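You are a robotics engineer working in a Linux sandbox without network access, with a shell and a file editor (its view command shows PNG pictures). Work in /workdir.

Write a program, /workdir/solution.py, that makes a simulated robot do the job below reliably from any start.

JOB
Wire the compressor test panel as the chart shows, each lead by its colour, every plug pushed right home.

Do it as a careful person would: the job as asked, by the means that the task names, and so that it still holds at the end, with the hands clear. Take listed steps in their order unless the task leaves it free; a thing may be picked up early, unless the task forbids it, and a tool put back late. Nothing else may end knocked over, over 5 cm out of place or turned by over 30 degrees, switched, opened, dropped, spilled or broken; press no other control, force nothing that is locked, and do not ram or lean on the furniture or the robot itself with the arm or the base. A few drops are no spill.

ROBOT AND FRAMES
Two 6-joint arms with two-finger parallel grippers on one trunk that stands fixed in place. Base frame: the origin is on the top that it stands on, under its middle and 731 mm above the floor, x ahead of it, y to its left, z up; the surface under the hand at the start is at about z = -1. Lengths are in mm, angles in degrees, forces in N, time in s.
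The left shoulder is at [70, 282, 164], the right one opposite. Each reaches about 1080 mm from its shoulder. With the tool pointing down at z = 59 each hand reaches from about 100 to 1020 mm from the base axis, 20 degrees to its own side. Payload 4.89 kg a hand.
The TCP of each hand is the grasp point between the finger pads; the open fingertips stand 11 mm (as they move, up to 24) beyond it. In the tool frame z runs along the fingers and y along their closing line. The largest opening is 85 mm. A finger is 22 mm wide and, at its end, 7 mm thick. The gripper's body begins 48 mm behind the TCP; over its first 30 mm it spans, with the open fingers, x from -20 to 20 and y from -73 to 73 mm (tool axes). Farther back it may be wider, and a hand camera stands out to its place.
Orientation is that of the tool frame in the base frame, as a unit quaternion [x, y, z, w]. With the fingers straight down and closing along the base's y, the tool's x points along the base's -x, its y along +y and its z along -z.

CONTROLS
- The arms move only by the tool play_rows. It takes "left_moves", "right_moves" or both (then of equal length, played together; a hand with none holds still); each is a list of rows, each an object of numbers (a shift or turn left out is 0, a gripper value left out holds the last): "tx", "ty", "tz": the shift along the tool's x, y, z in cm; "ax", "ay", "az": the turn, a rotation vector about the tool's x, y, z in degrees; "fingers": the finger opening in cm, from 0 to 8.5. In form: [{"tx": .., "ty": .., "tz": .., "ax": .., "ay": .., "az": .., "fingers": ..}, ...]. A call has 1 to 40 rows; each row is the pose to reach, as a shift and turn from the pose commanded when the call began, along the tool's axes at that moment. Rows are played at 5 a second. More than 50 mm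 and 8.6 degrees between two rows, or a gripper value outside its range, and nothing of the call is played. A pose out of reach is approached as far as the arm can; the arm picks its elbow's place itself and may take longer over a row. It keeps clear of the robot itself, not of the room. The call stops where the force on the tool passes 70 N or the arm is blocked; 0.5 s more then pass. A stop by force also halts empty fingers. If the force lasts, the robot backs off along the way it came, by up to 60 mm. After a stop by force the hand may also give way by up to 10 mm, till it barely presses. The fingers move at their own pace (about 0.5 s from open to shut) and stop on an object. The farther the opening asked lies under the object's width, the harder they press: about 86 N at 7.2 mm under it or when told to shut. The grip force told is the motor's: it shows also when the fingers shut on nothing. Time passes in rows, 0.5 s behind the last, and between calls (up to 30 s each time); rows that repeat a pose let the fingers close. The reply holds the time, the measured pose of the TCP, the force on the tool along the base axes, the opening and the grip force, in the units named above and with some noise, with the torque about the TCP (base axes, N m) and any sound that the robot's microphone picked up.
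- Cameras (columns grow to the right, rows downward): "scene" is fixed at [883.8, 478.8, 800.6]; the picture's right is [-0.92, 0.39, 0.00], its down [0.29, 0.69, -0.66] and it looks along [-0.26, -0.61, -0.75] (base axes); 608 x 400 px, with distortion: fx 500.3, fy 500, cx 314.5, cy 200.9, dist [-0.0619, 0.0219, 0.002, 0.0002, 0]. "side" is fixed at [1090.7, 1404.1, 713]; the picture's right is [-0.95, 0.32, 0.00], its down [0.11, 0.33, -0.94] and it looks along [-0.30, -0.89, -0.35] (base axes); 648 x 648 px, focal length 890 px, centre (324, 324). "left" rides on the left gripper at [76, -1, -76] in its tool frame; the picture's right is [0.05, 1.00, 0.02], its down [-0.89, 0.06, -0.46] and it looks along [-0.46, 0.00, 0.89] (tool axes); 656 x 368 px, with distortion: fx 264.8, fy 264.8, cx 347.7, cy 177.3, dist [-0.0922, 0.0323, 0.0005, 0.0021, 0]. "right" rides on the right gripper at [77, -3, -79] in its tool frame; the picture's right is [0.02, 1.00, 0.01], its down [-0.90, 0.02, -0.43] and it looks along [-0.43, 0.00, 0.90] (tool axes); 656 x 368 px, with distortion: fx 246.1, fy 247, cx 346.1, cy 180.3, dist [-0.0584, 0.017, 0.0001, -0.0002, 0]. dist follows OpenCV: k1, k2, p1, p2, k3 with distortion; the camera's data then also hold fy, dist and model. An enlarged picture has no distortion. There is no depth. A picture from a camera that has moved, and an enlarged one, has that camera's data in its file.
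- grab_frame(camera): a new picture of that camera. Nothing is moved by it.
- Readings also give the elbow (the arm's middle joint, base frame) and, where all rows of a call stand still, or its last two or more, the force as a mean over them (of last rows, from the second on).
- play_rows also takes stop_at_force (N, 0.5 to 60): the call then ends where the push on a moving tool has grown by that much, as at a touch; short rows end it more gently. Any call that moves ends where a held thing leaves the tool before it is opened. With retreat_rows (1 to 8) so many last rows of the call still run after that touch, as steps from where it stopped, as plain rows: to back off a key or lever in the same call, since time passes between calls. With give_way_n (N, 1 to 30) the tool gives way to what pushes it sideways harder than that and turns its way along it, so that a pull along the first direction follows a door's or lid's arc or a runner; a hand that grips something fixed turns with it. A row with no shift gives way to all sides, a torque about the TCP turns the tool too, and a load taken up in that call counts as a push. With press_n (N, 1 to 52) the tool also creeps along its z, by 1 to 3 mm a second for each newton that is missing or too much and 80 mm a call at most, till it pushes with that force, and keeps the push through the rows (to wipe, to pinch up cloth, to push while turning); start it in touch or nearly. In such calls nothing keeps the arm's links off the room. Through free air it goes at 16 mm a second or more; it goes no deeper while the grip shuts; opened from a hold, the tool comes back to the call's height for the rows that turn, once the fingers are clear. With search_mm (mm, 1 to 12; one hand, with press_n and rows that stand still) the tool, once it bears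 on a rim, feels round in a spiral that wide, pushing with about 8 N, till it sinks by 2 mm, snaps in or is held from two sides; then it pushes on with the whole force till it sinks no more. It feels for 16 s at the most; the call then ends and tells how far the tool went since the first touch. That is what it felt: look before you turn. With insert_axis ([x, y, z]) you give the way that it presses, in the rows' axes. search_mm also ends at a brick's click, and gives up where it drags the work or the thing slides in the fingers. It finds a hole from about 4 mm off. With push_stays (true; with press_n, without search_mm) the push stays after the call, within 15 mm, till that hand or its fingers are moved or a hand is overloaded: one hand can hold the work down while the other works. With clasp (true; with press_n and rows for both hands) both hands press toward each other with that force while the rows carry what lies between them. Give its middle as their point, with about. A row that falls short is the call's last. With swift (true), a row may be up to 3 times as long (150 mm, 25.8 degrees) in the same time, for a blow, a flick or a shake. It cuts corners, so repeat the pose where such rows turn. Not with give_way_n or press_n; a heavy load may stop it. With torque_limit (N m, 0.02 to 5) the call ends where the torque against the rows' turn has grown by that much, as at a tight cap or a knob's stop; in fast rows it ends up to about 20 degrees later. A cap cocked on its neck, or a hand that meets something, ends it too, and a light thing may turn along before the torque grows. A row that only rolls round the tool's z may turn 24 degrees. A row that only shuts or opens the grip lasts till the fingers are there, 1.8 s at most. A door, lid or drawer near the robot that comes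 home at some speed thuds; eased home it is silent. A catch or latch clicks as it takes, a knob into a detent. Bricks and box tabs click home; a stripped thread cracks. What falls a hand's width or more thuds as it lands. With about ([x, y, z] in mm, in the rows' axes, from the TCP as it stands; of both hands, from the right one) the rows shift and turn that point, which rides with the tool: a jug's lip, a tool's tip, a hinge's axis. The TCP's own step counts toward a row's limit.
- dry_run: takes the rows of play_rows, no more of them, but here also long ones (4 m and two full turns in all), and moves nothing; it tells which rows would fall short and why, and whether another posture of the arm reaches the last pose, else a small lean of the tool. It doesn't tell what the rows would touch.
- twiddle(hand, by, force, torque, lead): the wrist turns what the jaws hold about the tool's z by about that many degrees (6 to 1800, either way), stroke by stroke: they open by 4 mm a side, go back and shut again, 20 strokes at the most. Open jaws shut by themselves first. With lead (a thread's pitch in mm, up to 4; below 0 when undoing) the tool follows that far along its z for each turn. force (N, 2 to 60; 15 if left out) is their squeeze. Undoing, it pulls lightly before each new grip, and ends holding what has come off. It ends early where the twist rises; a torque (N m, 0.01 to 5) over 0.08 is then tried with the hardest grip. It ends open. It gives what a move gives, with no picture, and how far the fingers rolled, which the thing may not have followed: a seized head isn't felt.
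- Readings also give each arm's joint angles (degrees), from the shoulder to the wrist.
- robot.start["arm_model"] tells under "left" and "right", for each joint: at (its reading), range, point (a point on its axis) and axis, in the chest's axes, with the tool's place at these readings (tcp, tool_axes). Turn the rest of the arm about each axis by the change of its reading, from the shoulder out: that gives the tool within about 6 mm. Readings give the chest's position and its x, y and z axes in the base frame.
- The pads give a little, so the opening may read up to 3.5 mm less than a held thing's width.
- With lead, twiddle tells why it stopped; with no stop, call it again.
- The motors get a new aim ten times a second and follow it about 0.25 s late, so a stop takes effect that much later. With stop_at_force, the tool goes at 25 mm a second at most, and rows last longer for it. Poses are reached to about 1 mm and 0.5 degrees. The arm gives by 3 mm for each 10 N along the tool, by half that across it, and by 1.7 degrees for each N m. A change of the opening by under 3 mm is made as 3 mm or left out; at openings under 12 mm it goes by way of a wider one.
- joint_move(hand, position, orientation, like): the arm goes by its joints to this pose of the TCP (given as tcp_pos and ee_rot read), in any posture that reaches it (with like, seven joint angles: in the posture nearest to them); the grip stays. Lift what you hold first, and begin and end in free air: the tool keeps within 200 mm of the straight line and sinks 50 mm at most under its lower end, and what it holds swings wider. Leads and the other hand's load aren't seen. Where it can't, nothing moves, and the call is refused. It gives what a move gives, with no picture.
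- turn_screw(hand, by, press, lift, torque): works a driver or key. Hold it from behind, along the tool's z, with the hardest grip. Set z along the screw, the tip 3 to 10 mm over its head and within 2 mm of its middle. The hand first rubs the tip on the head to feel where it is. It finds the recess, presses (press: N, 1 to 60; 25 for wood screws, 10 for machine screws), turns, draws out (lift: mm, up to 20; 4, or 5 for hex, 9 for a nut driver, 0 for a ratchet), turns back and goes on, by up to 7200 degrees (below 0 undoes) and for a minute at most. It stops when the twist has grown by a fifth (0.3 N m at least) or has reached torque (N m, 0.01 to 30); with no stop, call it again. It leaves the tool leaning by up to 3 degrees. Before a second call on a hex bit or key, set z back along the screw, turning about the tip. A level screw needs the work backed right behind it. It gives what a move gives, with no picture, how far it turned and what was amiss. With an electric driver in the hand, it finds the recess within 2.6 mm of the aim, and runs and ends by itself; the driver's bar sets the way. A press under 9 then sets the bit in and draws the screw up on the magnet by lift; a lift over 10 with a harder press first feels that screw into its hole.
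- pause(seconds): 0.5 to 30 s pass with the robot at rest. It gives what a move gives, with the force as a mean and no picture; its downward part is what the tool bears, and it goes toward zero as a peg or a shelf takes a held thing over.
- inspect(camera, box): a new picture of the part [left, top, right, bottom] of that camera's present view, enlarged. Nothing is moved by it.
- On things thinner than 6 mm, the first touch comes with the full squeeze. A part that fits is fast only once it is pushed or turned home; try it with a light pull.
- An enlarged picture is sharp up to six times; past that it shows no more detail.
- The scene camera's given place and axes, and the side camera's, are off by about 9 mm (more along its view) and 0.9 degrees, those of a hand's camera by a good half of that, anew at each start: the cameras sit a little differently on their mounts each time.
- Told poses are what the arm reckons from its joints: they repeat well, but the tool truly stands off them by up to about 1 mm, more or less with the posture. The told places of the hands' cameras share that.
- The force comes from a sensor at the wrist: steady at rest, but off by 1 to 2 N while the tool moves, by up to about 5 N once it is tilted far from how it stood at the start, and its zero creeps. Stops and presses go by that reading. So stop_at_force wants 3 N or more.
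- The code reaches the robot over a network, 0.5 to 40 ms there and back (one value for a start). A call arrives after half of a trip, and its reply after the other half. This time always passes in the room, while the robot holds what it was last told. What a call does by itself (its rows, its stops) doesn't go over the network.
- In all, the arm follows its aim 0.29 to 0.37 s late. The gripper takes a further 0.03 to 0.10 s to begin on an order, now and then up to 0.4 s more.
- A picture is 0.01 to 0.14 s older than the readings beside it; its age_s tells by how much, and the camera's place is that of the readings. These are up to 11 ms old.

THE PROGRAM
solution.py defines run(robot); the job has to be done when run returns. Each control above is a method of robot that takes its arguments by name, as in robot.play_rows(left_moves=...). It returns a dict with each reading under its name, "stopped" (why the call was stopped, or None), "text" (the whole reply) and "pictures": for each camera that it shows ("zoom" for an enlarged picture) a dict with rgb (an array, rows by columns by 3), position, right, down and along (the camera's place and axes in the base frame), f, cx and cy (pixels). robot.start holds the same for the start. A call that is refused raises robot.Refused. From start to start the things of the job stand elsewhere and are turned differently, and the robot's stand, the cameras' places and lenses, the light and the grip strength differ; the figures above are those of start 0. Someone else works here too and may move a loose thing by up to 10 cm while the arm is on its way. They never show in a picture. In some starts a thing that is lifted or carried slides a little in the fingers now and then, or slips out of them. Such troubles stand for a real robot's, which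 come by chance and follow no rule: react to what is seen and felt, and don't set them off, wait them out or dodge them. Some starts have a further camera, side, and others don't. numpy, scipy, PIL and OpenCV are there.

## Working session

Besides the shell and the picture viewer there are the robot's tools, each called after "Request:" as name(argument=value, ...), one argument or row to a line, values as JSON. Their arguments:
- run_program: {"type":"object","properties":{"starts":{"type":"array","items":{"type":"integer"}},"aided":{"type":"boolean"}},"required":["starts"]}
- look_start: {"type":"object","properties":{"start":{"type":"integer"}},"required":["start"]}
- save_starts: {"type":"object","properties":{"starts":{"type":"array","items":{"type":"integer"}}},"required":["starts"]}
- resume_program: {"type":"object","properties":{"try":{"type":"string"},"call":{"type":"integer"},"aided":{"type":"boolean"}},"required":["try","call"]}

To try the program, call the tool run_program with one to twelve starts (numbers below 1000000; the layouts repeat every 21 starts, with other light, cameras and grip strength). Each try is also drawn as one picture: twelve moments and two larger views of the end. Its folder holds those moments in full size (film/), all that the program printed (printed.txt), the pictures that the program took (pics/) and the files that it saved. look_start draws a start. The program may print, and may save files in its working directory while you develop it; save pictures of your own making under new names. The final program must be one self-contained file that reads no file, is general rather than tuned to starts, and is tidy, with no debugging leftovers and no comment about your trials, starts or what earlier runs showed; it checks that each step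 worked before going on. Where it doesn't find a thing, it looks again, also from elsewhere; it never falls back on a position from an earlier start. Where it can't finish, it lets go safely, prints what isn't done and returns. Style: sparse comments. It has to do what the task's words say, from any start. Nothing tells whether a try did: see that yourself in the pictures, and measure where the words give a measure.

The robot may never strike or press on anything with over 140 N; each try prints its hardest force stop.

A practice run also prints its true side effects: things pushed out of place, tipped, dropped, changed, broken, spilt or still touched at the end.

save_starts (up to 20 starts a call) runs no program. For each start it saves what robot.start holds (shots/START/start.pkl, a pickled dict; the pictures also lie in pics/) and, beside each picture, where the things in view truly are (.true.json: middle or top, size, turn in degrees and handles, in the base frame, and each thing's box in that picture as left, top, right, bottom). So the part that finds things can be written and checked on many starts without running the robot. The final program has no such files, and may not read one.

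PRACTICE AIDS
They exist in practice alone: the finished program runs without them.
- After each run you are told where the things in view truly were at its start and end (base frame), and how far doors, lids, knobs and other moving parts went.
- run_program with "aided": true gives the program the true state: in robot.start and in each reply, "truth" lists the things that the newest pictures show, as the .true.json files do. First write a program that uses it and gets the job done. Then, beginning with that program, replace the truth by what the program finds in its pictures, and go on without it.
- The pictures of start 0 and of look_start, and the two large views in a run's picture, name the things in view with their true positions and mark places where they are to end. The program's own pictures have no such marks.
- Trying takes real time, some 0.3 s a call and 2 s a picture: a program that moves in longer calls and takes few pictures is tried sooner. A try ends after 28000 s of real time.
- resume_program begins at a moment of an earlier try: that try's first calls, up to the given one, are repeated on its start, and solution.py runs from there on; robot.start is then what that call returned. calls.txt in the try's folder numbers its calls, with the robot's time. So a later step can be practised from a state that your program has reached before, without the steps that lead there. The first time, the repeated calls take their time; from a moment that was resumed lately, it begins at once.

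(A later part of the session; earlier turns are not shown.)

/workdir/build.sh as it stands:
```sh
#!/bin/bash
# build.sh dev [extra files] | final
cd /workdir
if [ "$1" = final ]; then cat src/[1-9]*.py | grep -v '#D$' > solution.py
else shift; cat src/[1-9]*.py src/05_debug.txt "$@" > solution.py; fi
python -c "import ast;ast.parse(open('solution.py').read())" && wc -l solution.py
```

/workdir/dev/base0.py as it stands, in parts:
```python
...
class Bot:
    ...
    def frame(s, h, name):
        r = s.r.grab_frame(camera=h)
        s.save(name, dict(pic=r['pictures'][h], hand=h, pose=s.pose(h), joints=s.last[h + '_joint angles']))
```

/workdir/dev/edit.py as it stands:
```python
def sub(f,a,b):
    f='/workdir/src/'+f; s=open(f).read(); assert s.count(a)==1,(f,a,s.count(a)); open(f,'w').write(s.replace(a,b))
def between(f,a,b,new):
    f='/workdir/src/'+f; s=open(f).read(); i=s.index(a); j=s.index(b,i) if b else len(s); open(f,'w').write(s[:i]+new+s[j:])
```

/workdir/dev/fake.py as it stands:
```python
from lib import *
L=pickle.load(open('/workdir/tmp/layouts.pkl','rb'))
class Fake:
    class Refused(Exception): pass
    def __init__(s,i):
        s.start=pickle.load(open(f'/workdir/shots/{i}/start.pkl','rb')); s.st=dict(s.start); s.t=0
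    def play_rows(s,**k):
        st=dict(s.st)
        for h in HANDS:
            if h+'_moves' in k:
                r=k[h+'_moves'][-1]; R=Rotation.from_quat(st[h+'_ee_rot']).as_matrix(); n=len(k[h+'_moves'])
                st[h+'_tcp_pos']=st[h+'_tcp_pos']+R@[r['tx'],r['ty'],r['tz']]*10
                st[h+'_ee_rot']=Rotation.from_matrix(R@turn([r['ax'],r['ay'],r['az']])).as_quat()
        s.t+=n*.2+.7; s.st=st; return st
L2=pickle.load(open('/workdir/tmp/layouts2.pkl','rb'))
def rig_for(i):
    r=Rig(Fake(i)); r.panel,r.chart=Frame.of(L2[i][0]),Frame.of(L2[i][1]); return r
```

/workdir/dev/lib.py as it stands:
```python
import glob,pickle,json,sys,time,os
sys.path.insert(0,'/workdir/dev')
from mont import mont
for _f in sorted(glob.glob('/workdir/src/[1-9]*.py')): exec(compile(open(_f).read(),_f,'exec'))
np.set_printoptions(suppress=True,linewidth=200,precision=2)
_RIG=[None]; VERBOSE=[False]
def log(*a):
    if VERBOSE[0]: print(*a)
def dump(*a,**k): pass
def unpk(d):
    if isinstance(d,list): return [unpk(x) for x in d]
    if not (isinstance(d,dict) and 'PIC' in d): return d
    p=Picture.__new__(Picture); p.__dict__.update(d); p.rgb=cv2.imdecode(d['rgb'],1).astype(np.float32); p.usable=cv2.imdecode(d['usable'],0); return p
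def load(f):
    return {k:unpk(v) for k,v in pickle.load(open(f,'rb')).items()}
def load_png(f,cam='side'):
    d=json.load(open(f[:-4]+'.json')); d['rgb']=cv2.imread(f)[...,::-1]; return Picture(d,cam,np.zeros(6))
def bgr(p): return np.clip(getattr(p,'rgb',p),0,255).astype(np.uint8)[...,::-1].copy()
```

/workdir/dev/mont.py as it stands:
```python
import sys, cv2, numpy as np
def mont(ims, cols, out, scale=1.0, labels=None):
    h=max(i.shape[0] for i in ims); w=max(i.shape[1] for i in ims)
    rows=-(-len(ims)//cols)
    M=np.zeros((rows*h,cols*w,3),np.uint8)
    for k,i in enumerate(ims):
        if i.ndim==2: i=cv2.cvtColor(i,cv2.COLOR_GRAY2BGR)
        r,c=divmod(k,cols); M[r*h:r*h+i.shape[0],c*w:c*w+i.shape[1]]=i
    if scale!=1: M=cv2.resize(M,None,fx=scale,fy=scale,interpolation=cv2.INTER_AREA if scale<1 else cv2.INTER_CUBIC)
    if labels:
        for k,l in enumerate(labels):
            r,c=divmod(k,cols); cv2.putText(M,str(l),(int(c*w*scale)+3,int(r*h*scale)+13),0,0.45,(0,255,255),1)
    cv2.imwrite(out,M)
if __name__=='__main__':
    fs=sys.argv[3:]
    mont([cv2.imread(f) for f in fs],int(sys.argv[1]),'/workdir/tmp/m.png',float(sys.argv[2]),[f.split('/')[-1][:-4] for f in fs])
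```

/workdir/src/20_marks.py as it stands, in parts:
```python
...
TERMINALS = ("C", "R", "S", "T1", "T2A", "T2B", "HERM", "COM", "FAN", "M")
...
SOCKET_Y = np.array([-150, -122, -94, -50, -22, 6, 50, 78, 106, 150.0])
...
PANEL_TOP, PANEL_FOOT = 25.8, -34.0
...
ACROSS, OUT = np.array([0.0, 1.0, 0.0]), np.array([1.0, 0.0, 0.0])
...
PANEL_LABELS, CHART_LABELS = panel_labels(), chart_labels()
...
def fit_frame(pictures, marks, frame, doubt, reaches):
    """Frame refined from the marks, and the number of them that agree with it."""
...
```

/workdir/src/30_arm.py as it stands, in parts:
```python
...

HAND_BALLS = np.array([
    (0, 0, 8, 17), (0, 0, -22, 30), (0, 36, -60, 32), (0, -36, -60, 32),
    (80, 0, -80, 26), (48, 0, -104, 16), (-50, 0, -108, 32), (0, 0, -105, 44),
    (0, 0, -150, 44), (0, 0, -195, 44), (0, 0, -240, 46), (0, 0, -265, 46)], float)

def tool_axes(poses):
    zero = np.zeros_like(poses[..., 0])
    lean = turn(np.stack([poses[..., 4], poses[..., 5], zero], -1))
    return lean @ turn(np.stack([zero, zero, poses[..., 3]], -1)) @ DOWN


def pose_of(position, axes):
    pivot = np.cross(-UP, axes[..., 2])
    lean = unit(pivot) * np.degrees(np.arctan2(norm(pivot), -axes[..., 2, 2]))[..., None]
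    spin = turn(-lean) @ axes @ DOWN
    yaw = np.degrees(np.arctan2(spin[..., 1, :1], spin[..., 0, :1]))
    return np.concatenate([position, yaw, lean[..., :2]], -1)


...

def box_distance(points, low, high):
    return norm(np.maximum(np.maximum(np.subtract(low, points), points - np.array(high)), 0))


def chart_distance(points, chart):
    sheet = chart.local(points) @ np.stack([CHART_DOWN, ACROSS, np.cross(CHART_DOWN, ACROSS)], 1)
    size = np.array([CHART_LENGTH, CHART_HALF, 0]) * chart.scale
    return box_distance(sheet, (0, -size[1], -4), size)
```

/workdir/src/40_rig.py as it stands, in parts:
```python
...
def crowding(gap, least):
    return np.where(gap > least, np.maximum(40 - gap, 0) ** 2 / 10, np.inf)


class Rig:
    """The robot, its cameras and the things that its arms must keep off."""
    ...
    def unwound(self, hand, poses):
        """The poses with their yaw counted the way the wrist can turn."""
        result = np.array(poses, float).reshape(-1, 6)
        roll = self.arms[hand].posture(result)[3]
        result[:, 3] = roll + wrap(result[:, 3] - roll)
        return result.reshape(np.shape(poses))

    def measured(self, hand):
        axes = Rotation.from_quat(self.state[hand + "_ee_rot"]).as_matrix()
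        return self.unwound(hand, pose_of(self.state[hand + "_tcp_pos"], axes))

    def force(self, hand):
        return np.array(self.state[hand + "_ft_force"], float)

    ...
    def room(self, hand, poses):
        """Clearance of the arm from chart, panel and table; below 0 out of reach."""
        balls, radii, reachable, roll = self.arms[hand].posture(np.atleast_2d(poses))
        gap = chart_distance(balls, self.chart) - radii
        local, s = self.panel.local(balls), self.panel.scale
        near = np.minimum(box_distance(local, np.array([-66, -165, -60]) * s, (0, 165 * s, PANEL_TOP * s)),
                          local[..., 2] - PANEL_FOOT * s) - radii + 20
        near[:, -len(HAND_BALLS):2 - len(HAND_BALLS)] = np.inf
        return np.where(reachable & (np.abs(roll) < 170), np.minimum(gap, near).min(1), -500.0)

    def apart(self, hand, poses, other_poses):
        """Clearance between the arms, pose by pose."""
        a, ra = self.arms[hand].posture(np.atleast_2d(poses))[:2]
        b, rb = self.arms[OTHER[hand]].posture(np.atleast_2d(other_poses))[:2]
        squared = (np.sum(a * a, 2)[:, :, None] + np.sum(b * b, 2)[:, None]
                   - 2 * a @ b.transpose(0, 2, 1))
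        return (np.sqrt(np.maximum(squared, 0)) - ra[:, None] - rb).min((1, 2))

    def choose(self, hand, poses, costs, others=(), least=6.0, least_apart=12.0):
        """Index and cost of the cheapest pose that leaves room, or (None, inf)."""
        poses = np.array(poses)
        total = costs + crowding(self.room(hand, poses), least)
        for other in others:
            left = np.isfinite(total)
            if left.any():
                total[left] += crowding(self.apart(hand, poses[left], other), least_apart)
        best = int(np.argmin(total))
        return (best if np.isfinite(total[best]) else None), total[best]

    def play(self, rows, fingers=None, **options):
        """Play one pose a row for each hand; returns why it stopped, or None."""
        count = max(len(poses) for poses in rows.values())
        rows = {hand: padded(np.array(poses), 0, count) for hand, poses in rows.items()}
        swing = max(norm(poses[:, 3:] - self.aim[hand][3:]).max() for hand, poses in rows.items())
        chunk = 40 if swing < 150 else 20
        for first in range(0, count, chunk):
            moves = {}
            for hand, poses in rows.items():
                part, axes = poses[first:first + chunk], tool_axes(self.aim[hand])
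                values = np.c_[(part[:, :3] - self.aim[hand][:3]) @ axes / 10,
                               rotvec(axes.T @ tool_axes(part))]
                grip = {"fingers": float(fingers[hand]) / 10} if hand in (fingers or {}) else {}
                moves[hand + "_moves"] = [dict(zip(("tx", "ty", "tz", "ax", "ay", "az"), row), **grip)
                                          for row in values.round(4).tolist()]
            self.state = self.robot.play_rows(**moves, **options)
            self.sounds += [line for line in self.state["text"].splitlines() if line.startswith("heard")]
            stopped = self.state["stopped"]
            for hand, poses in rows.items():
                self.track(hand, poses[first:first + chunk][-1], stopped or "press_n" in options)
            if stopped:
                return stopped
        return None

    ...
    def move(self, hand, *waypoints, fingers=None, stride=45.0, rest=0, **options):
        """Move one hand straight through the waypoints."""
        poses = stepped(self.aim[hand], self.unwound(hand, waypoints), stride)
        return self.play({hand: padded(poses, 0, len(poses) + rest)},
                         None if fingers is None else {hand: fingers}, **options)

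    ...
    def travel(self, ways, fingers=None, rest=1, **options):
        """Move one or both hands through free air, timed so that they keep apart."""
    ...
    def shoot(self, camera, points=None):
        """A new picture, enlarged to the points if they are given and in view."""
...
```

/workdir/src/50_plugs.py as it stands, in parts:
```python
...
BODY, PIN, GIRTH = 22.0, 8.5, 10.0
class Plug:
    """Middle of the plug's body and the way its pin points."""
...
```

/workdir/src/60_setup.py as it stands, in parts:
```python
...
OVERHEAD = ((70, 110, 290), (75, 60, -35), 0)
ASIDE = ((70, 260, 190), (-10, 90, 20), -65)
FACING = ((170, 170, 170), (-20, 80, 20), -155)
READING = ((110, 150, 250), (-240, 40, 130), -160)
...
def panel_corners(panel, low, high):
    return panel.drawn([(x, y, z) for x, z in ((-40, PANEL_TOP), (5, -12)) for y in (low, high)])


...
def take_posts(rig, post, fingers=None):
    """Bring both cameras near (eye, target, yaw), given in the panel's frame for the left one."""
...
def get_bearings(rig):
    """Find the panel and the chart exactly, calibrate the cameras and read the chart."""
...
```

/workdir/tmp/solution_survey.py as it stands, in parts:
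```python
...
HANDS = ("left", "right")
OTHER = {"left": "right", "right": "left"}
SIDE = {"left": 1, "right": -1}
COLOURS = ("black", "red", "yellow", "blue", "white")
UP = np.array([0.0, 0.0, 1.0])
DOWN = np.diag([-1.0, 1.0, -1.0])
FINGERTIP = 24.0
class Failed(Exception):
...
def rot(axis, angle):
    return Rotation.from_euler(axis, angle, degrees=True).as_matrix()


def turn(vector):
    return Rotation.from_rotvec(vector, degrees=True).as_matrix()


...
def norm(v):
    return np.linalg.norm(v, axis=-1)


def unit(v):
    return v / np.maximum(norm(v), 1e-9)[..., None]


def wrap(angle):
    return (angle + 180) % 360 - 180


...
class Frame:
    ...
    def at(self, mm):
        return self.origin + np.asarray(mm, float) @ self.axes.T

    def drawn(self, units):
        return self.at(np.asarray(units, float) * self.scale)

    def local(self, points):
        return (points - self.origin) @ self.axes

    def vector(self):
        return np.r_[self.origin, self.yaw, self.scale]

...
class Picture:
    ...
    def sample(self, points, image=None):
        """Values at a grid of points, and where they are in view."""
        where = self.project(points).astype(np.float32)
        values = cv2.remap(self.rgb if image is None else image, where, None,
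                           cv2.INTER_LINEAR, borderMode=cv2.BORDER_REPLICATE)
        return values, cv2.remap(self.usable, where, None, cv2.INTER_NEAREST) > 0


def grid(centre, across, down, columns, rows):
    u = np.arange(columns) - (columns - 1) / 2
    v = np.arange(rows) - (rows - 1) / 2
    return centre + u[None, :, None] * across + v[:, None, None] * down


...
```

```bash
cd /workdir/dev && python - <<'E'
from edit import *
between('40_rig.py','    def choose','    def play','''    def choose(self, hand, poses, costs, others=(), least=6.0, least_apart=12.0):
        """Index and cost of the cheapest pose that leaves room, or (None, inf)."""
        poses = np.array(poses)
        costs = costs + crowding(self.room(hand, poses), least)
        best = (None, np.inf)
        for batch in np.array_split(np.argsort(costs), len(poses) // 80 + 1):
            if costs[batch[0]] >= best[1]:
                break
            total = costs[batch] + sum(crowding(self.apart(hand, poses[batch], other), least_apart)
                                       for other in others)
            if total.min() < best[1]:
                best = (batch[total.argmin()], total.min())
        return best

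''')
sub('40_rig.py','''                grip = {"fingers": float(fingers[hand]) / 10} if hand in (fingers or {}) else {}
                moves[hand + "_moves"] = [dict(zip(("tx", "ty", "tz", "ax", "ay", "az"), row), **grip)
                                          for row in values.round(4).tolist()]
''','''                if hand in (fingers or {}):
                    values = np.c_[values, np.broadcast_to(fingers[hand], count)[first:first + chunk] / 10]
                moves[hand + "_moves"] = [dict(zip(("tx", "ty", "tz", "ax", "ay", "az", "fingers"), row))
                                          for row in values.round(4).tolist()]
''')
sub('40_rig.py','''            stopped = self.state["stopped"]
''','''            stopped = self.state["stopped"]
            odd = [l for l in self.state["text"].splitlines() if not l.startswith(('time', 'left_', 'right_', 'chest', 'left joints', 'right joints', 'truth'))]  #D
            if odd: log('  ::', *[l[:260] for l in odd])  #D
''')
E
cd .. && cat > src/70_work.py <<'E'


# ------------------------------------------------------ poses for the work

NOSE = 15.5
SPOTS = (-150, -122, -94, -50, -22, 6, 50, 78, 106, 150)


def in_hand(scale):
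    """Where a plug is meant to sit, in the tool's frame."""
    return Plug(None, np.array([NOSE - BODY * scale / 2, 0, FINGERTIP - 5]), OUT)


def raised(pose, height):
    return pose + [0, 0, height, 0, 0, 0]


def shifted(pose, along_tool):
    return pose + np.r_[tool_axes(pose) @ along_tool, 0, 0, 0]


def grasp_pose(plug, scale, pitch=0.0):
    """Tool pose that takes the plug, pin toward the camera, the hand pitched toward the pin."""
    heading = np.degrees(np.arctan2(-plug.way[1], -plug.way[0]))
    tilt = np.clip(np.degrees(np.arcsin(plug.way[2])), -35, 35)
    axes = rot("z", heading) @ DOWN @ rot("y", tilt - pitch)
    seat = in_hand(scale).centre - [0, 0, 7 * abs(np.sin(np.radians(pitch)))]
    return pose_of(plug.centre - axes @ seat, axes)


def socket_pose(panel, socket, held, gap, roll):
    """Tool pose with the held plug in line with the socket, its body gap short of the face."""
    axes = panel.axes @ rot("x", roll) @ DOWN @ rot("y", np.degrees(np.arcsin(held.way[2])))
    centre = panel.at([gap + BODY * panel.scale / 2, SOCKET_Y[socket] * panel.scale, 0])
    return pose_of(centre - axes @ held.centre, axes)


def holding_poses(panel, holds):
    """Shut fingers on top of the panel; a hold is (y, roll, pitch, yaw)."""
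    y, roll, pitch, yaw = np.array(holds, float).T
    axes = panel.axes @ turn(np.c_[roll, pitch, 0 * y]) @ turn(np.outer(yaw, UP)) @ DOWN
    corner = np.abs(axes[:, 2]) @ [11, 7, 0]
    spots = panel.drawn(np.outer(y, ACROSS) + [-20, 0, PANEL_TOP])
    return pose_of(spots + np.outer(corner, UP) - FINGERTIP * axes[:, :, 2], axes)


def plan_push(rig, hand, socket):
    """Cost, the pushing hand's roll and the other hand's hold for a socket."""
    holds = np.array([hold for hold in itertools.product(SPOTS, range(-30, 31, 10), range(-40, 21, 10),
                                                         range(-120, 121, 30))
                      if abs(hold[0] - SOCKET_Y[socket]) < 180 and np.hypot(*hold[1:3]) < 43])
    poses = holding_poses(rig.panel, holds)
    costs = (0.8 * np.abs(holds[:, 0] - SOCKET_Y[socket]) + 0.04 * norm(holds[:, 1:3]) ** 2
             + np.abs(holds[:, 3]) / 9)
    best = (np.inf, None, None)
    for roll in -SIDE[hand] * np.array([0, 10, 20, 30, 40, 5, -10]):
        push = [socket_pose(rig.panel, socket, in_hand(rig.panel.scale), gap, roll) for gap in (-2, 32)]
        own = 0.06 * roll ** 2 + crowding(rig.room(hand, push).min(), 4)
        if own < best[0]:
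            index, cost = rig.choose(OTHER[hand], poses, costs, push, 4, 4)
            if own + cost < best[0]:
                best = (own + cost, roll, holds[index])
    return best
E
cat > dev/t_plan.py <<'E'
from fake import *
def true_plugs(things):
    out=[]
    for t in things:
        if 'plug' in t['name']:
            a=np.radians(t['yaw']+90); w=np.array([np.cos(a),np.sin(a),0])
            if not any(norm(p.centre[:2]-t['centre'][:2])<8 for p in out): out.append(Plug(t['name'].split()[0],np.array(t['centre'])-0.9*w,w))
    return out
def plugs_of(i):
    return true_plugs([t for k in (i,i+21) for f in glob.glob(f'/workdir/shots/{k}/pics/*.true.json') for t in json.load(open(f))['things']])
if __name__=='__main__':
  for i in (0,4,12,13,15,18):
    rig=rig_for(i); t=time.time()
    for h in HANDS:
        o=[]
        for k in range(10):
            c,r,hold=plan_push(rig,h,k)
            o.append('--' if hold is None else '%d:%d/%d,%d,%d,%d'%(c,r,hold[0]-SOCKET_Y[k],*hold[1:]))
        P=sorted(plugs_of(i),key=lambda p:rig.panel.local(p.centre)[1])
        print(i,h[0],*o,'|',*[f'{p.colour[:3]}{g.astype(int)}' for p in P if (g:=rig.room(h,[grasp_pose(p,1.17,q) for q in (0,12,24)]))[0]<6 and h=='left'])
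    print(time.time()-t)
E
cd dev; python t_plan.py
```

```text
0 l 442:-30/0,30,-30,-30 241:-20/-28,30,-20,30 140:-10/-56,30,-10,0 91:0/-100,10,-10,30 91:0/-100,10,-10,30 91:0/-100,10,-10,30 91:0/-100,10,-10,30 91:0/-100,10,-10,30 91:0/-100,10,-10,30 90:-5/-100,10,0,30 |
0 r 90:5/100,-10,0,-30 91:0/100,-10,-10,-30 91:0/100,-10,-10,-30 91:0/100,-10,-10,-30 91:0/100,-10,-10,-30 91:0/100,-10,-10,-30 91:0/100,-10,-10,-30 106:10/72,-20,-10,-30 169:20/44,-30,-10,0 373:30/0,-30,-30,60 |
7.521610498428345
4 l 182:10/56,-20,-20,60 237:10/72,-10,-20,60 151:-20/-56,10,-20,30 91:0/-100,10,-10,30 91:0/-100,10,-10,30 91:0/-100,10,-10,30 91:0/-100,10,-10,30 91:0/-100,10,-10,30 91:0/-100,10,-10,30 90:-5/-100,10,0,30 |
4 r 102:0/100,-10,-10,-30 93:0/100,-10,-10,-30 91:0/100,-10,-10,-30 91:0/100,-10,-10,-30 93:5/100,-10,0,-30 93:5/100,-10,0,-30 93:5/100,-10,0,-30 107:10/72,-20,-10,-30 173:20/44,-30,-10,-30 399:30/0,-30,-30,-30 |
7.628246068954468
12 l 293:0/128,-10,-30,0 280:0/72,-20,-30,60 244:10/72,-10,-30,-60 193:-10/-100,-10,-20,30 150:-10/-100,-10,-20,30 134:-10/-100,-10,-20,30 106:-5/-100,0,-20,30 105:-5/-100,0,-10,30 100:0/-100,10,-10,30 92:-5/-100,10,-10,30 | red[-2 10 -6] red[-500   10   -6]
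12 r -- -- -- -- 219:-10/128,-10,0,-30 196:-10/100,-20,-10,-30 171:0/100,-10,-10,-30 196:5/72,-30,-10,0 271:10/44,-30,-20,-60 -- |
5.369556665420532
13 l 296:10/156,10,-20,0 388:-5/128,-10,-30,30 244:-20/-56,0,-20,60 164:-10/-100,-10,-20,30 131:-5/-100,0,-20,30 119:-10/-100,0,-10,30 107:-5/-100,10,-10,30 97:-5/-100,10,-10,30 94:-5/-100,10,-10,30 93:-5/-100,10,-10,30 |
13 r -- -- -- 197:-10/128,-10,0,-30 175:-10/128,-10,0,-30 167:0/100,-10,-10,-30 142:0/100,-10,-10,-30 171:5/72,-30,-10,0 233:10/44,-30,-30,60 -- |
6.833664655685425
15 l 307:-5/128,-10,-30,30 253:0/72,-20,-30,30 246:10/72,-10,-30,0 216:-10/-100,-20,-20,30 161:-10/-100,-10,-20,30 129:-10/-100,-10,-20,30 108:0/-100,0,-20,30 100:-5/-100,0,-10,30 94:-5/-100,0,-10,30 88:-10/-72,10,-10,30 | red[-500    4   -6] red[-500    6    5] yel[ 1 -4 -9]
15 r -- -- -- -- -- 218:-10/100,-20,0,-30 186:-10/100,-20,0,-30 199:0/72,-30,-10,0 260:10/44,-30,-20,-30 346:-10/-172,20,-30,-60 |
4.508846998214722
18 l 106:10/100,-20,-10,0 106:10/72,-20,-10,-30 106:10/72,-20,-10,-30 98:-5/-100,0,-10,30 92:0/-100,10,-10,30 91:0/-100,10,-10,30 91:0/-100,10,-10,30 91:0/-100,10,-10,30 91:0/-100,10,-10,30 90:-5/-100,10,0,30 |
18 r 115:0/100,-10,0,-30 94:0/100,-10,-10,-30 91:0/100,-10,-10,-30 91:0/100,-10,-10,-30 91:0/100,-10,-10,-30 91:0/100,-10,-10,-30 91:0/100,-10,-10,-30 106:10/72,-20,-10,-30 167:20/44,-30,-20,0 223:-10/-172,30,20,0 |
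7.354524850845337
```

```bash
cd /workdir/dev && python - <<'E'
from edit import *
sub('30_arm.py','''    (80, 0, -80, 26), (48, 0, -104, 16)''','''    (86, 0, -92, 28), (48, 0, -104, 16)''')
sub('30_arm.py','''def box_distance(''','''def finger_outline(opening):
    """Points on the fingers and their links, in the tool's frame."""
    levels = (-68, -38, -22, -14, 18, FINGERTIP)
    return np.array([(x * np.interp(z, levels, (19, 19, 14, 11, 11, 11)),
                      y * (opening / 2 + np.interp(z, levels, (55, 41, 31, 14, 14, 7))), z)
                     for z in np.linspace(-68, FINGERTIP, 16) for x in (-1, 1) for y in np.linspace(-1, 1, 7)])


def box_distance(''')
sub('30_arm.py','''def chart_distance(''','''def panel_distance(points, panel):
    return panel.scale * box_distance(panel.local(points) / panel.scale, (-62, -164, -60), (0, 164, PANEL_TOP))


def chart_distance(''')
between('40_rig.py','        local, s = self.panel.local(balls)','        return np.where(reachable','''        height = balls[..., 2] - self.panel.drawn(UP * PANEL_FOOT)[2]
        near = 4 * (np.minimum(panel_distance(balls, self.panel), height) - radii)
        near[:, -len(HAND_BALLS):4 - len(HAND_BALLS)] = np.inf
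''')
E
cat > /tmp/t.py <<'E'
import sys; sys.path.insert(0,'/workdir/dev')
from t_plan import *
for i in range(20):
    rig=rig_for(i); o=[]; P=plugs_of(i)
    for p in P:
        g=grasp_pose(p,rig.panel.scale); d=panel_distance(g[:3]+finger_outline(21)@tool_axes(g).T,rig.panel).min()
        r=np.array([rig.room(h,[grasp_pose(p,1.17,q) for q in (0,6,12,18)]) for h in HANDS]).astype(int)
        if d<12 or r[:,0].max()<8: o.append((p.colour,rig.panel.local(p.centre)[:2].round(),int(wrap(g[3]-rig.panel.yaw)),round(d),r.tolist() if r[:,0].max()<8 else ''))
    dd=min(norm(a.centre-b.centre) for a in P for b in P if a is not b)
    print(i,len(P),round(dd),*o)
E
python /tmp/t.py
```

```text
0 10 28 ('black', array([33., 79.]), 8, 9, '') ('yellow', array([ 55., 183.]), -35, 9, '') ('blue', array([  42., -117.]), 20, 8, '') ('white', array([ 34., -25.]), -36, 0, '')
1 10 38 ('white', array([ 30., -56.]), -6, 7, '') ('white', array([35., -3.]), 33, 0, '')
2 11 7 ('red', array([  35., -200.]), 18, 4, '') ('blue', array([  28., -133.]), 53, 0, '')
3 10 32 ('black', array([ 39., 140.]), -14, 9, '') ('red', array([  19., -199.]), -53, 0, '') ('yellow', array([ 57., 186.]), 53, 1, '') ('blue', array([  52., -101.]), 50, 0, '') ('white', array([ 24., -30.]), -47, 0, '') ('white', array([32., 15.]), 17, 0, '')
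4 10 22 ('blue', array([ 37., -84.]), -29, 0, '') ('white', array([32., 75.]), 22, 0, '')
5 10 28
6 10 45 ('red', array([  33., -199.]), -32, 8, '') ('blue', array([ 22., -80.]), 46, 0, '')
7 10 32 ('blue', array([  35., -147.]), 16, 5, '')
8 10 26
9 10 29 ('black', array([29., 90.]), -27, 0, '') ('yellow', array([ 40., 145.]), 55, 0, '') ('blue', array([ 40., -90.]), 30, 0, '')
10 10 23 ('black', array([32., 69.]), 27, 0, '') ('black', array([ 34., 108.]), 29, 0, '')
11 10 29 ('white', array([34., 15.]), -51, 0, '')
12 10 22 ('red', array([  57., -190.]), -36, 31, [[-500, 23, -4, -52], [-45, -41, -37, -52]]) ('red', array([  26., -202.]), -46, 15, [[-2, 32, -4, -52], [-44, -38, -33, -52]]) ('yellow', array([ 36., 174.]), -21, 1, '')
13 10 23 ('white', array([37., 12.]), -33, 0, '')
14 10 51 ('red', array([  26., -165.]), 31, 0, '') ('yellow', array([109., 213.]), 16, 93, [[6, 11, -8, -63], [-13, 1, -8, -63]]) ('blue', array([ 51., -95.]), 42, 2, '') ('white', array([31., 56.]), -20, 0, '')
15 11 9 ('red', array([  81., -214.]), -32, 54, [[-500, -500, -26, -75], [-59, -55, -52, -75]]) ('red', array([  31., -146.]), -20, 0, '') ('yellow', array([ 27., 148.]), -36, 0, '') ('white', array([33., -8.]), -22, 0, '') ('red', array([  89., -213.]), -44, 50, [[-500, -500, -7, -60], [-60, -55, -50, -60]])
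16 10 24 ('blue', array([  46., -106.]), 30, 5, '') ('white', array([ 42., -29.]), 19, 10, '')
17 10 29
18 10 28 ('blue', array([  39., -145.]), -41, 0, '')
19 10 30 ('blue', array([ 39., -99.]), 17, 8, '') ('white', array([34., -5.]), 16, 4, '')
```

```bash
cd /workdir && cat > dev/main_outline.py <<'E'
def run(robot):
    rig = Rig(robot); ims = []
    eye = rig.first['side'].told_eye
    p = np.array([600, 350, 330.]); d = unit(eye - p); z = unit(-UP + d * d[2]); y = np.cross(z, -d)
    for axes, w in ((np.stack([-d, y, z], 1), 20), (np.stack([-d, y, z], 1), 12), (np.stack([y, d, z], 1), 20)):
        rig.move('left', pose_of(p, axes), fingers=w, rest=3)
        c = p - 45 * z
        pic = rig.shoot('side', [c + a * y + b * z for a in (-110, 110) for b in (-110, 110)])
        im = pic.sample(grid(c, y / 3, z / 3, 660, 660))[0][..., ::-1]
        im = (255 * (im / 255) ** 0.5).astype(np.uint8)
        for k in range(0, 660, 30):
            im[k, ::3] = im[::3, k] = (0, 255, 255)
        ims.append(im)
    cv2.imwrite('outline.png', np.hstack(ims))
E
./build.sh dev dev/main_outline.py
```

```text
895 solution.py
```

Request:
run_program(
  starts=[0],
  aided=true,
)

```text
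start 0: the program ran to its end; ended at 9 s after 6 calls; force stops 0; side effects: none; picture: runs/011_start0/film.png
truly, at the start (base frame, mm): black test lead middle [604.0, 94.0, 13.0]; black bullet plug middle [508.0, 70.0, 17.0], turned 101.0 degrees; black bullet plug middle [508.0, 110.0, 17.0], turned 100.0 degrees; red test lead middle [637.0, -160.0, 15.0]; red bullet plug middle [587.0, -170.0, 18.0], turned 67.0 degrees; red bullet plug middle [526.0, -198.0, 17.0], turned 92.0 degrees; yellow test lead middle [611.0, 146.0, 13.0]; yellow bullet plug middle [510.0, 143.0, 17.0], turned 88.0 degrees; yellow bullet plug middle [524.0, 176.0, 17.0], turned 58.0 degrees; blue test lead middle [626.0, -131.0, 18.0]; blue bullet plug middle [543.0, -175.0, 18.0], turned 71.0 degrees; blue bullet plug middle [527.0, -125.0, 16.0], turned 113.0 degrees; white test lead middle [614.0, -80.0, 16.0]; white bullet plug middle [514.0, -33.0, 16.0], turned 57.0 degrees; white bullet plug middle [564.0, -7.0, 16.0], turned 53.0 degrees; wiring job board middle [554.0, -7.0, 5.0], turned 93.0 degrees
truly, at the end (base frame, mm): black test lead middle [604.0, 94.0, 13.0]; black bullet plug middle [508.0, 70.0, 17.0], turned 101.0 degrees; black bullet plug middle [508.0, 110.0, 17.0], turned 100.0 degrees; red test lead middle [637.0, -160.0, 15.0]; red bullet plug middle [587.0, -170.0, 18.0], turned 67.0 degrees; red bullet plug middle [526.0, -198.0, 17.0], turned 92.0 degrees; yellow test lead middle [611.0, 146.0, 13.0]; yellow bullet plug middle [510.0, 143.0, 17.0], turned 88.0 degrees; yellow bullet plug middle [524.0, 176.0, 17.0], turned 58.0 degrees; blue test lead middle [626.0, -131.0, 18.0]; blue bullet plug middle [543.0, -175.0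, 18.0], turned 71.0 degrees; blue bullet plug middle [527.0, -125.0, 16.0], turned 113.0 degrees; white test lead middle [614.0, -80.0, 16.0]; white bullet plug middle [514.0, -33.0, 16.0], turned 57.0 degrees; white bullet plug middle [564.0, -7.0, 16.0], turned 53.0 degrees; wiring job board middle [554.0, -7.0, 5.0], turned 93.0 degrees
```

```bash
cd /workdir && cp $(ls -d runs/* | tail -1)/outline.png tmp/m.png
```

```text
(no output)
```

View /workdir/tmp/m.png

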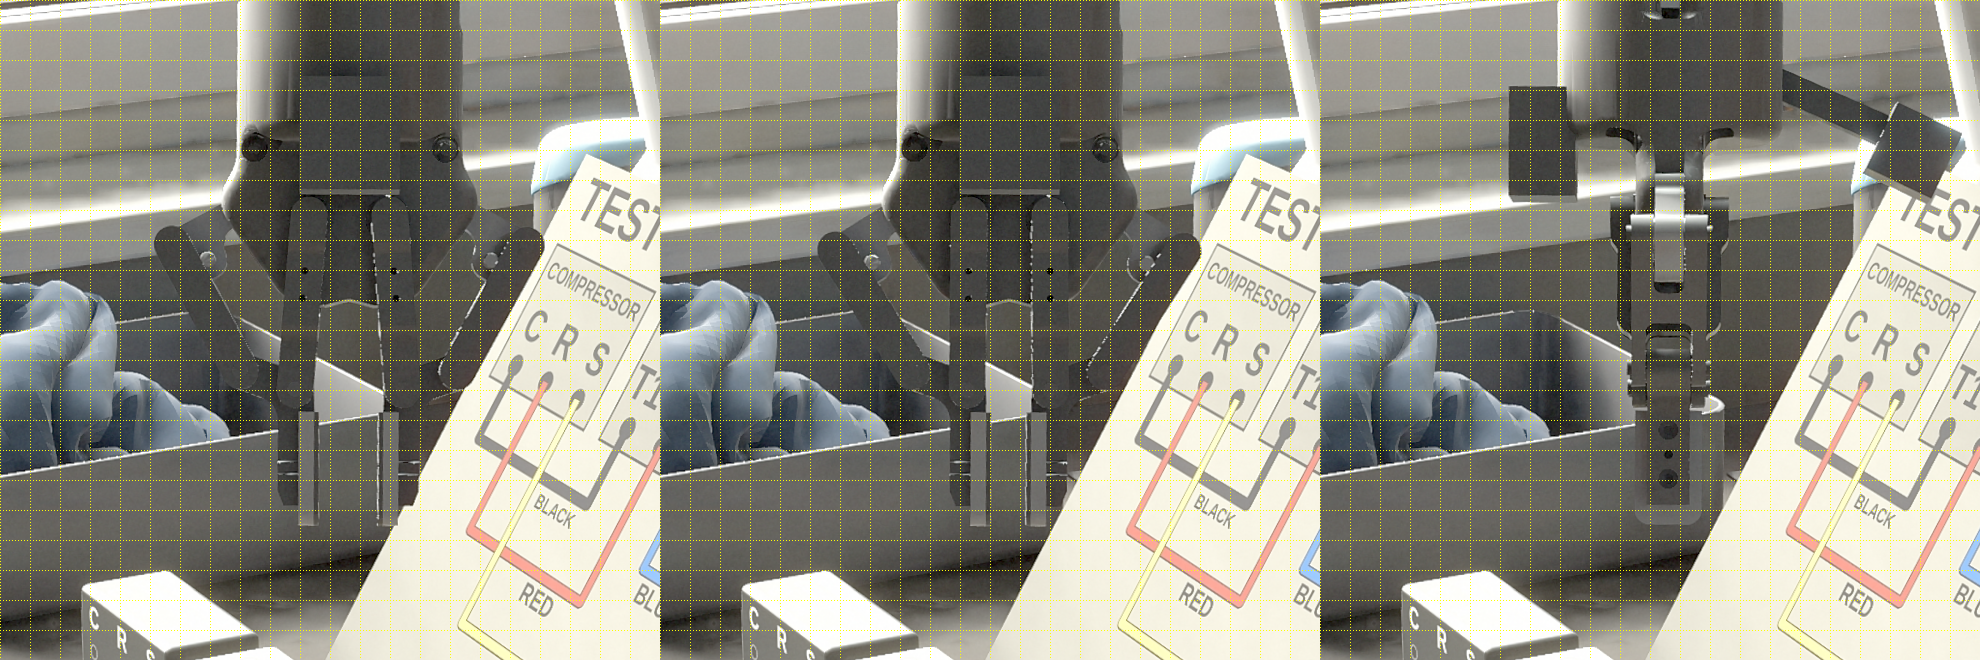

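```bash
cd /workdir/dev
python - <<'E'
from edit import *
between('30_arm.py','HAND_BALLS = ','def tool_axes','''FINGER_BALLS = np.array([(0, side * y, z, radius) for side in (-1, 1) for y, z, radius in
                         ((7, 12, 15), (9, -8, 16), (20, -30, 21), (43, -62, 24), (12, -70, 30))], float)
HAND_BALLS = np.array([(85, 0, -103, 25), (52, 0, -118, 15), (-42, 0, -103, 26), (0, 0, -120, 43),
                       (0, 0, -155, 43), (0, 0, -190, 43), (0, 0, -228, 45), (0, 0, -262, 45),
                       *FINGER_BALLS])


''')
between('30_arm.py','def finger_outline','def box_distance','''def finger_outline(opening):
    """Points on the fingers and their links, in the tool's frame."""
    heights, points = (0, 6, 12, 40, 47, 92), []
    for height in np.linspace(0, 92, 20):
        half = opening / 2 + np.interp(height, heights, (7, 7, 14, 14, 29, 55))
        for y in np.linspace(-half, half, 7):
            x = 11 if height < 40 else 17.5 if height > 62 and abs(y) < 26 else 13.5
            points += [(x, y, FINGERTIP - height), (-x, y, FINGERTIP - height)]
    return np.array(points)


''')
sub('40_rig.py','near[:, -len(HAND_BALLS):4 - len(HAND_BALLS)] = np.inf','near[:, -len(FINGER_BALLS):] = np.inf')
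between('70_work.py','NOSE = ','def raised','''SPOTS = (-150, -122, -94, -50, -22, 6, 50, 78, 106, 150)
PITCHES = (0, 8, -6, 16, -12, 24, 32)
DEPTH = 5.0


def in_hand(scale, pitch):
    """Where a plug sits in the tool's frame when the hand is pitched toward its cable."""
    sin, cos = np.sin(np.radians(pitch)), np.cos(np.radians(pitch))
    way = np.array([cos, 0, sin])
    tip = (DEPTH - 11 * abs(sin)) / cos
    nose = 11 * cos + tip * sin + 4.5 if pitch >= 0 else (11 - PANEL_TOP * scale * sin) / cos + 3.5
    return Plug(None, UP * (FINGERTIP - tip) + way * (nose - BODY * scale / 2), way)


''')
between('70_work.py','def grasp_pose','def socket_pose','''def slope(way):
    return np.degrees(np.arcsin(way[2]))


def grasp_pose(plug, held, twist=0.0, aside=0.0):
    """Tool pose that has the plug where held says, but for a twist and a shift aside."""
    heading = np.degrees(np.arctan2(-plug.way[1], -plug.way[0]))
    axes = rot("z", heading + twist) @ DOWN @ rot("y", slope(plug.way) + slope(held.way))
    return pose_of(plug.centre - axes @ (held.centre - ACROSS * aside), axes)


''')
sub('70_work.py','np.degrees(np.arcsin(held.way[2])))','slope(held.way))')
sub('70_work.py','def plan_push(rig, hand, socket):','def plan_push(rig, hand, socket, pitch):')
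sub('70_work.py','''    best = (np.inf, None, None)
''','''    held, best = in_hand(rig.panel.scale, pitch), (np.inf, None, None)
''')
sub('70_work.py','in_hand(rig.panel.scale), gap, roll)','held, gap, roll)')
E
cat >> ../src/70_work.py <<'E'


def plan_grasp(panel, plug, pitch, clutter):
    """Cost, pose on the way down and opening of the freest grasp with this pitch."""
    held, best = in_hand(panel.scale, pitch), (np.inf, None, None)
    girth = GIRTH * panel.scale
    for twist in (0, -10, 10, -20, 20):
        sweep = 22 * np.tan(np.radians(abs(twist)))
        for gaps in itertools.product((4.5, 2.8, 1.6), repeat=2):
            cost = 0.06 * pitch ** 2 - 3 * min(pitch, 0) + 1.5 * abs(twist) + sum(50 / gap ** 2 for gap in gaps)
            if cost < best[0]:
                opening = girth + sweep + sum(gaps)
                pose = grasp_pose(plug, held, twist, (gaps[1] - gaps[0]) / 2)
                outline = pose[:3] + finger_outline(opening) @ tool_axes(pose).T
                cost += 2 * crowding(8 * panel_distance(outline, panel).min(), 8) + clutter(pose, opening)
                best = min(best, (cost, pose, opening), key=lambda option: option[0])
    return best


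def hover_pose(rig, hand, plug, grasp):
    """A pose with the camera nearly straight above the plug."""
    back = -unit(plug.way * [1, 1, 0])
    options = np.array(list(itertools.product((50, 25, 0), (75, 100, 130), (0.0, 0.5, 1.0))))
    poses = [np.r_[grasp[:3] + back * a + UP * b, grasp[3], grasp[4:] * c] for a, b, c in options]
    index, _ = rig.choose(hand, poses, options @ [-1, 1, 30], least=2)
    return raised(grasp, 75) if index is None else poses[index]


def waiting_pose(rig, hand, goal, others):
    """A pose on the way to goal that is clear of all the other hand's poses."""
    side = SIDE[hand]
    poses = np.array([(x, side * y, goal[2] + z, *goal[3:] * [1, share, share]) for x, y, z, share in
                      itertools.product(range(200, 561, 60), range(-120, 421, 45), (90, 170, 270), (0, 1))])
    poses = poses[np.abs(rig.panel.local(poses[:, :3])[:, 1]) < 400]
    index, _ = rig.choose(hand, poses, 0.3 * norm(poses - goal), others, 4, 15)
    if index is None:
        raise Failed(f"no place to wait for the {hand} hand")
    return poses[index]
E
cat > ../src/80_job.py <<'E'


# ------------------------------------------------------------------ the job

class Job:
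    def __init__(self, rig, wiring):
        self.rig, self.wiring = rig, wiring
        self.pushes = {}
        self.home = set()

    def push_plan(self, hand, socket, pitch):
        key = (hand, socket, pitch)
        if key not in self.pushes:
            self.pushes[key] = plan_push(self.rig, *key)
        return self.pushes[key]

    def plan(self, plug, socket, clutter, hands=HANDS):
        rig, best = self.rig, (np.inf, None)
        for pitch in PITCHES:
            cost, pose, opening = plan_grasp(rig.panel, plug, pitch, clutter)
            for hand in hands:
                total = cost + (crowding(rig.room(hand, pose)[0], 3) if cost < np.inf else 0)
                if total + 88 < best[0]:
                    total += self.push_plan(hand, socket, pitch)[0]
                    best = min(best, (total, (hand, pitch, pose, opening)), key=lambda option: option[0])
        return best

    def grip(self, hand, plug, pitch, pose, opening):
        rig = self.rig
        rig.move(hand, raised(pose, 55), raised(pose, 17), fingers=opening)
        rig.move(hand, raised(pose, -2.0), stride=4, stop_at_force=6)
        landed = rig.measured(hand)
        log('landed', landed - rig.unwound(hand, pose), rig.force(hand), rig.opening(hand))  #D
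        if landed[2] - pose[2] > 3.5:
            return None
        rig.move(hand, raised(pose, max(landed[2] - pose[2] + 0.6, 0)), fingers=0, rest=2)
        log('shut', rig.opening(hand), GIRTH * rig.panel.scale, rig.force(hand))  #D
        if abs(rig.opening(hand) - GIRTH * rig.panel.scale) > 1.3:
            return None
        held = in_hand(rig.panel.scale, pitch)
        pose = rig.measured(hand)
        return Plug(plug.colour, (plug.centre - pose[:3]) @ tool_axes(pose) * [1, 0, 1], held.way)

    def wire(self, plug, socket):
        rig = self.rig
        cost, choice = self.plan(plug, socket, lambda *a: 0)
        log('wire', plug.colour, TERMINALS[socket], rig.panel.local(plug.centre), cost, choice)  #D
        hand, pitch, pose, opening = choice
        other = OTHER[hand]
        _, roll, hold = self.push_plan(hand, socket, pitch)
        held = in_hand(rig.panel.scale, pitch)
        hover = hover_pose(rig, hand, plug, pose)
        before = socket_pose(rig.panel, socket, held, 32, roll)
        wait = waiting_pose(rig, other, holding_poses(rig.panel, [hold])[0], [hover, pose, raised(before, 50)])
        rig.travel({hand: [hover], other: [wait]}, {hand: opening}, rest=2)
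        plug = self.look_closer(hand, plug)
        _, pose, opening = plan_grasp(rig.panel, plug, pitch, lambda *a: 0)
        held = self.grip(hand, plug, pitch, pose, opening)
        if held is None:
            dump('missed', views=[rig.shoot(c, plug.centre + 45 * np.r_[np.eye(3), -np.eye(3)]) for c in (hand, other, 'scene')])  #D
            rig.move(hand, rig.aim[hand], rig.aim[hand], raised(rig.aim[hand], 90), fingers=opening)
            return
        dump('gripped', views=[rig.shoot(hand, plug.centre + 25 * np.r_[np.eye(3), -np.eye(3)])], held=held, hand=hand)  #D
        before = socket_pose(rig.panel, socket, held, 32, roll)
        down = holding_poses(rig.panel, [hold])[0]
        lifted = raised(rig.aim[hand], 85)
        lifted[:3] += rig.panel.axes @ OUT * max(60 - rig.panel.local(lifted[:3])[0], 0)
        rig.travel({hand: [raised(rig.aim[hand], 20), lifted, raised(before, 45), before],
                    other: [raised(down, 50), raised(down, 5)]}, rest=2)
        centre = rig.aim[hand][:3] + tool_axes(rig.aim[hand]) @ held.centre
        log('carried', rig.opening(hand), rig.force(hand), roll, hold)  #D
        dump('held', views=[rig.shoot(c, centre + 30 * np.r_[np.eye(3), -np.eye(3)]) for c in (hand, other, 'scene')], held=held, hand=hand)  #D
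        if rig.opening(hand) > 6:
            rig.play({other: [rig.aim[other]] * 5}, press_n=50, push_stays=True,
                     insert_axis=(-tool_axes(rig.aim[other])[2]).tolist())
            log('pressed', rig.force(other), rig.measured(other) - rig.unwound(other, down))  #D
            self.push(hand, socket, held, roll)
        here = rig.measured(hand)
        rig.play({hand: [here] * 5}, {hand: np.array([0, 0, 1, 1, 1]) * (GIRTH * rig.panel.scale + 7)})
        rig.travel({hand: [shifted(here, [-3, 0, -35]), shifted(here, [-8, 0, -90])],
                    other: [raised(rig.aim[other], 70)]}, rest=0)

    def push(self, hand, socket, held, roll):
        rig = self.rig
        view = rig.shoot(hand, panel_corners(rig.panel, SOCKET_Y[socket] - 50, SOCKET_Y[socket] + 50))
        panel, agreeing = fit_frame([view], PANEL_LABELS, rig.panel, [8, 8, 0.2, 2, 0.001], (9,))
        log('local', agreeing, panel.vector() - rig.panel.vector())  #D
        dump('pre', views=[view], socket=socket)  #D
        ahead = socket_pose(panel, socket, held, 0, roll)
        rig.move(hand, socket_pose(panel, socket, held, PIN * panel.scale + 4, roll), stride=10)
        heard = len(rig.sounds)
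        for gap, limit in ((-6, 22), (-9, 12), (-12, 12), (-15, 12)):
            rig.move(hand, socket_pose(panel, socket, held, gap, roll), stride=2.5, stop_at_force=limit)
            log('push', gap, (rig.measured(hand) - ahead)[:3] @ panel.axes, rig.force(hand) @ panel.axes, rig.force(OTHER[hand]) @ panel.axes)  #D
            if any("snap" in sound for sound in rig.sounds[heard:]):
                self.home.add(socket)
                break
        view = rig.shoot(hand, panel_corners(rig.panel, SOCKET_Y[socket] - 50, SOCKET_Y[socket] + 50))  #D
        after, agreeing = fit_frame([view], PANEL_LABELS, panel, [8, 8, 0.2, 2, 0.001], (9,))  #D
        log('moved', agreeing, (after.drawn([0, SOCKET_Y[socket], 0]) - panel.drawn([0, SOCKET_Y[socket], 0])) @ panel.axes, after.yaw - panel.yaw)  #D
E
cat > main_aided.py <<'E'
def true_plugs(views):
    out = []
    for v in views:
        for t in (v.truth['things'] if isinstance(v.truth, dict) else v.truth):
            if 'plug' in t['name']:
                a = np.radians(t.get('yaw', 0) + 90); w = np.array([np.cos(a), np.sin(a), 0])
                if not any(norm(p.centre - t['centre']) < 4 for p in out): out.append(Plug(t['name'].split()[0], np.array(t['centre']) - 0.9 * w, w))
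    return out
def look_closer(self, hand, plug):
    v = self.rig.shoot(hand, plug.centre + 45 * np.r_[np.eye(3), -np.eye(3)] * [1, 1, 0])
    dump('hover', views=[v], plug=plug)
    return min([p for p in true_plugs([v]) if p.colour == plug.colour and norm(p.centre - plug.centre) < 12] + [plug], key=lambda p: norm(p.centre - plug.centre) + 20 * (p is plug))
Job.look_closer = look_closer
def run(robot):
    rig = Rig(robot)
    job = Job(rig, get_bearings(rig))
    tries = {}
    for n in range(15):
        take_posts(rig, OVERHEAD, dict.fromkeys(HANDS, 0))
        sur = [rig.shoot(h, rig.panel.at([(x, SIDE[h] * y, -35) for x in (-45, 190) for y in ys])) for h in HANDS for ys in ((-60, 310), (-280, 80))]
        rig.panel, agreeing = fit_frame(sur, PANEL_LABELS, rig.panel, [15, 15, 0.2, 4, 0.001], (14, 4))
        plugs = true_plugs(sur)
        log('survey', agreeing, rig.panel.vector(), len(plugs))
        dump('survey', views=sur, home=set(job.home))
        loose = [p for p in plugs if not (rig.panel.local(p.centre)[0] < 25 and abs(rig.panel.local(p.centre)[2]) < 5)]
        options = []
        for c in COLOURS:
            ps = sorted([p for p in loose if p.colour == c], key=lambda p: rig.panel.local(p.centre)[1])
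            ks = [k for k in range(10) if job.wiring[k] == c and k not in job.home]
            for p, k in zip(ps, ks):
                options.append((100 * tries.get(k, 0) + 10 * ('red', 'white', 'blue', 'yellow', 'black').index(c) + rig.panel.local(p.centre)[0] / 100, k, p))
        if not options: break
        _, k, p = min(options, key=lambda o: o[0]); tries[k] = tries.get(k, 0) + 1
        job.wire(p, k)
    print(sorted(job.home))
E
cat > t_motion.py <<'E'
from t_plan import *
import lib
class P0: pass
def sim(i):
    rig=rig_for(i); rb=rig.robot; job=Job(rig,['black','red','yellow','black','red','blue','yellow','blue','white','white'])
    rig.shoot=lambda *a:None; job.look_closer=lambda h,p:p; rig.opening=lambda h:GIRTH*rig.panel.scale
    lib.fit_frame=lambda v,m,f,*a:(f,9); o=[]
    for post in (OVERHEAD,ASIDE,FACING,READING,OVERHEAD):
        try: take_posts(rig,post)
        except Failed as e: o.append(('post',post[2],str(e)))
    keep=(dict(rig.aim),rb.st,rig.state)
    for c in COLOURS:
        ps=sorted([p for p in plugs_of(i) if p.colour==c],key=lambda p:rig.panel.local(p.centre)[1])
        for p,k in zip((ps[0],ps[-1]),[k for k in range(10) if job.wiring[k]==c]):
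            rig.aim,rb.st,rig.state=dict(keep[0]),keep[1],keep[2]
            try: job.wire(p,k); take_posts(rig,OVERHEAD)
            except Exception as e:
                import traceback; tb=traceback.extract_tb(e.__traceback__); o.append((c,TERMINALS[k],str(e)[:40],tb[1].name,tb[1].lineno))
    print(i,round(rb.t),*o,flush=True)
for i in map(int,sys.argv[1:]): 
    t=time.time(); sim(i); print('   cpu',round(time.time()-t))
E
python t_motion.py 0 3 6 12 13 15 18
```

```text
0 262
   cpu 7
3 243 ('red', 'R', "the arms are in each other's way", 'take_posts', 110) ('blue', 'COM', "the arms are in each other's way", 'wire', 68)
   cpu 6
6 228 ('red', 'T2A', "the arms are in each other's way", 'wire', 68) ('blue', 'T2B', "the arms are in each other's way", 'wire', 68)
   cpu 5
12 231 ('black', 'C', "the arms are in each other's way", 'take_posts', 110) ('black', 'T1', "the arms are in each other's way", 'take_posts', 110) ('yellow', 'S', "the arms are in each other's way", 'wire', 68)
   cpu 11
13 234 ('black', 'C', "the arms are in each other's way", 'take_posts', 110) ('black', 'T1', "the arms are in each other's way", 'take_posts', 110) ('yellow', 'S', "the arms are in each other's way", 'wire', 68)
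   cpu 12
15 211 ('black', 'C', "the arms are in each other's way", 'take_posts', 110) ('black', 'T1', "the arms are in each other's way", 'take_posts', 110) ('red', 'R', 'cannot unpack non-iterable NoneType obje', 'wire', 48) ('yellow', 'S', "the arms are in each other's way", 'wire', 68)
   cpu 8
18 182 ('black', 'C', "the arms are in each other's way", 'wire', 68) ('red', 'R', "the arms are in each other's way", 'take_posts', 110) ('yellow', 'S', "the arms are in each other's way", 'wire', 55) ('blue', 'COM', "the arms are in each other's way", 'wire', 68) ('white', 'M', "the arms are in each other's way", 'wire', 68)
   cpu 6
```

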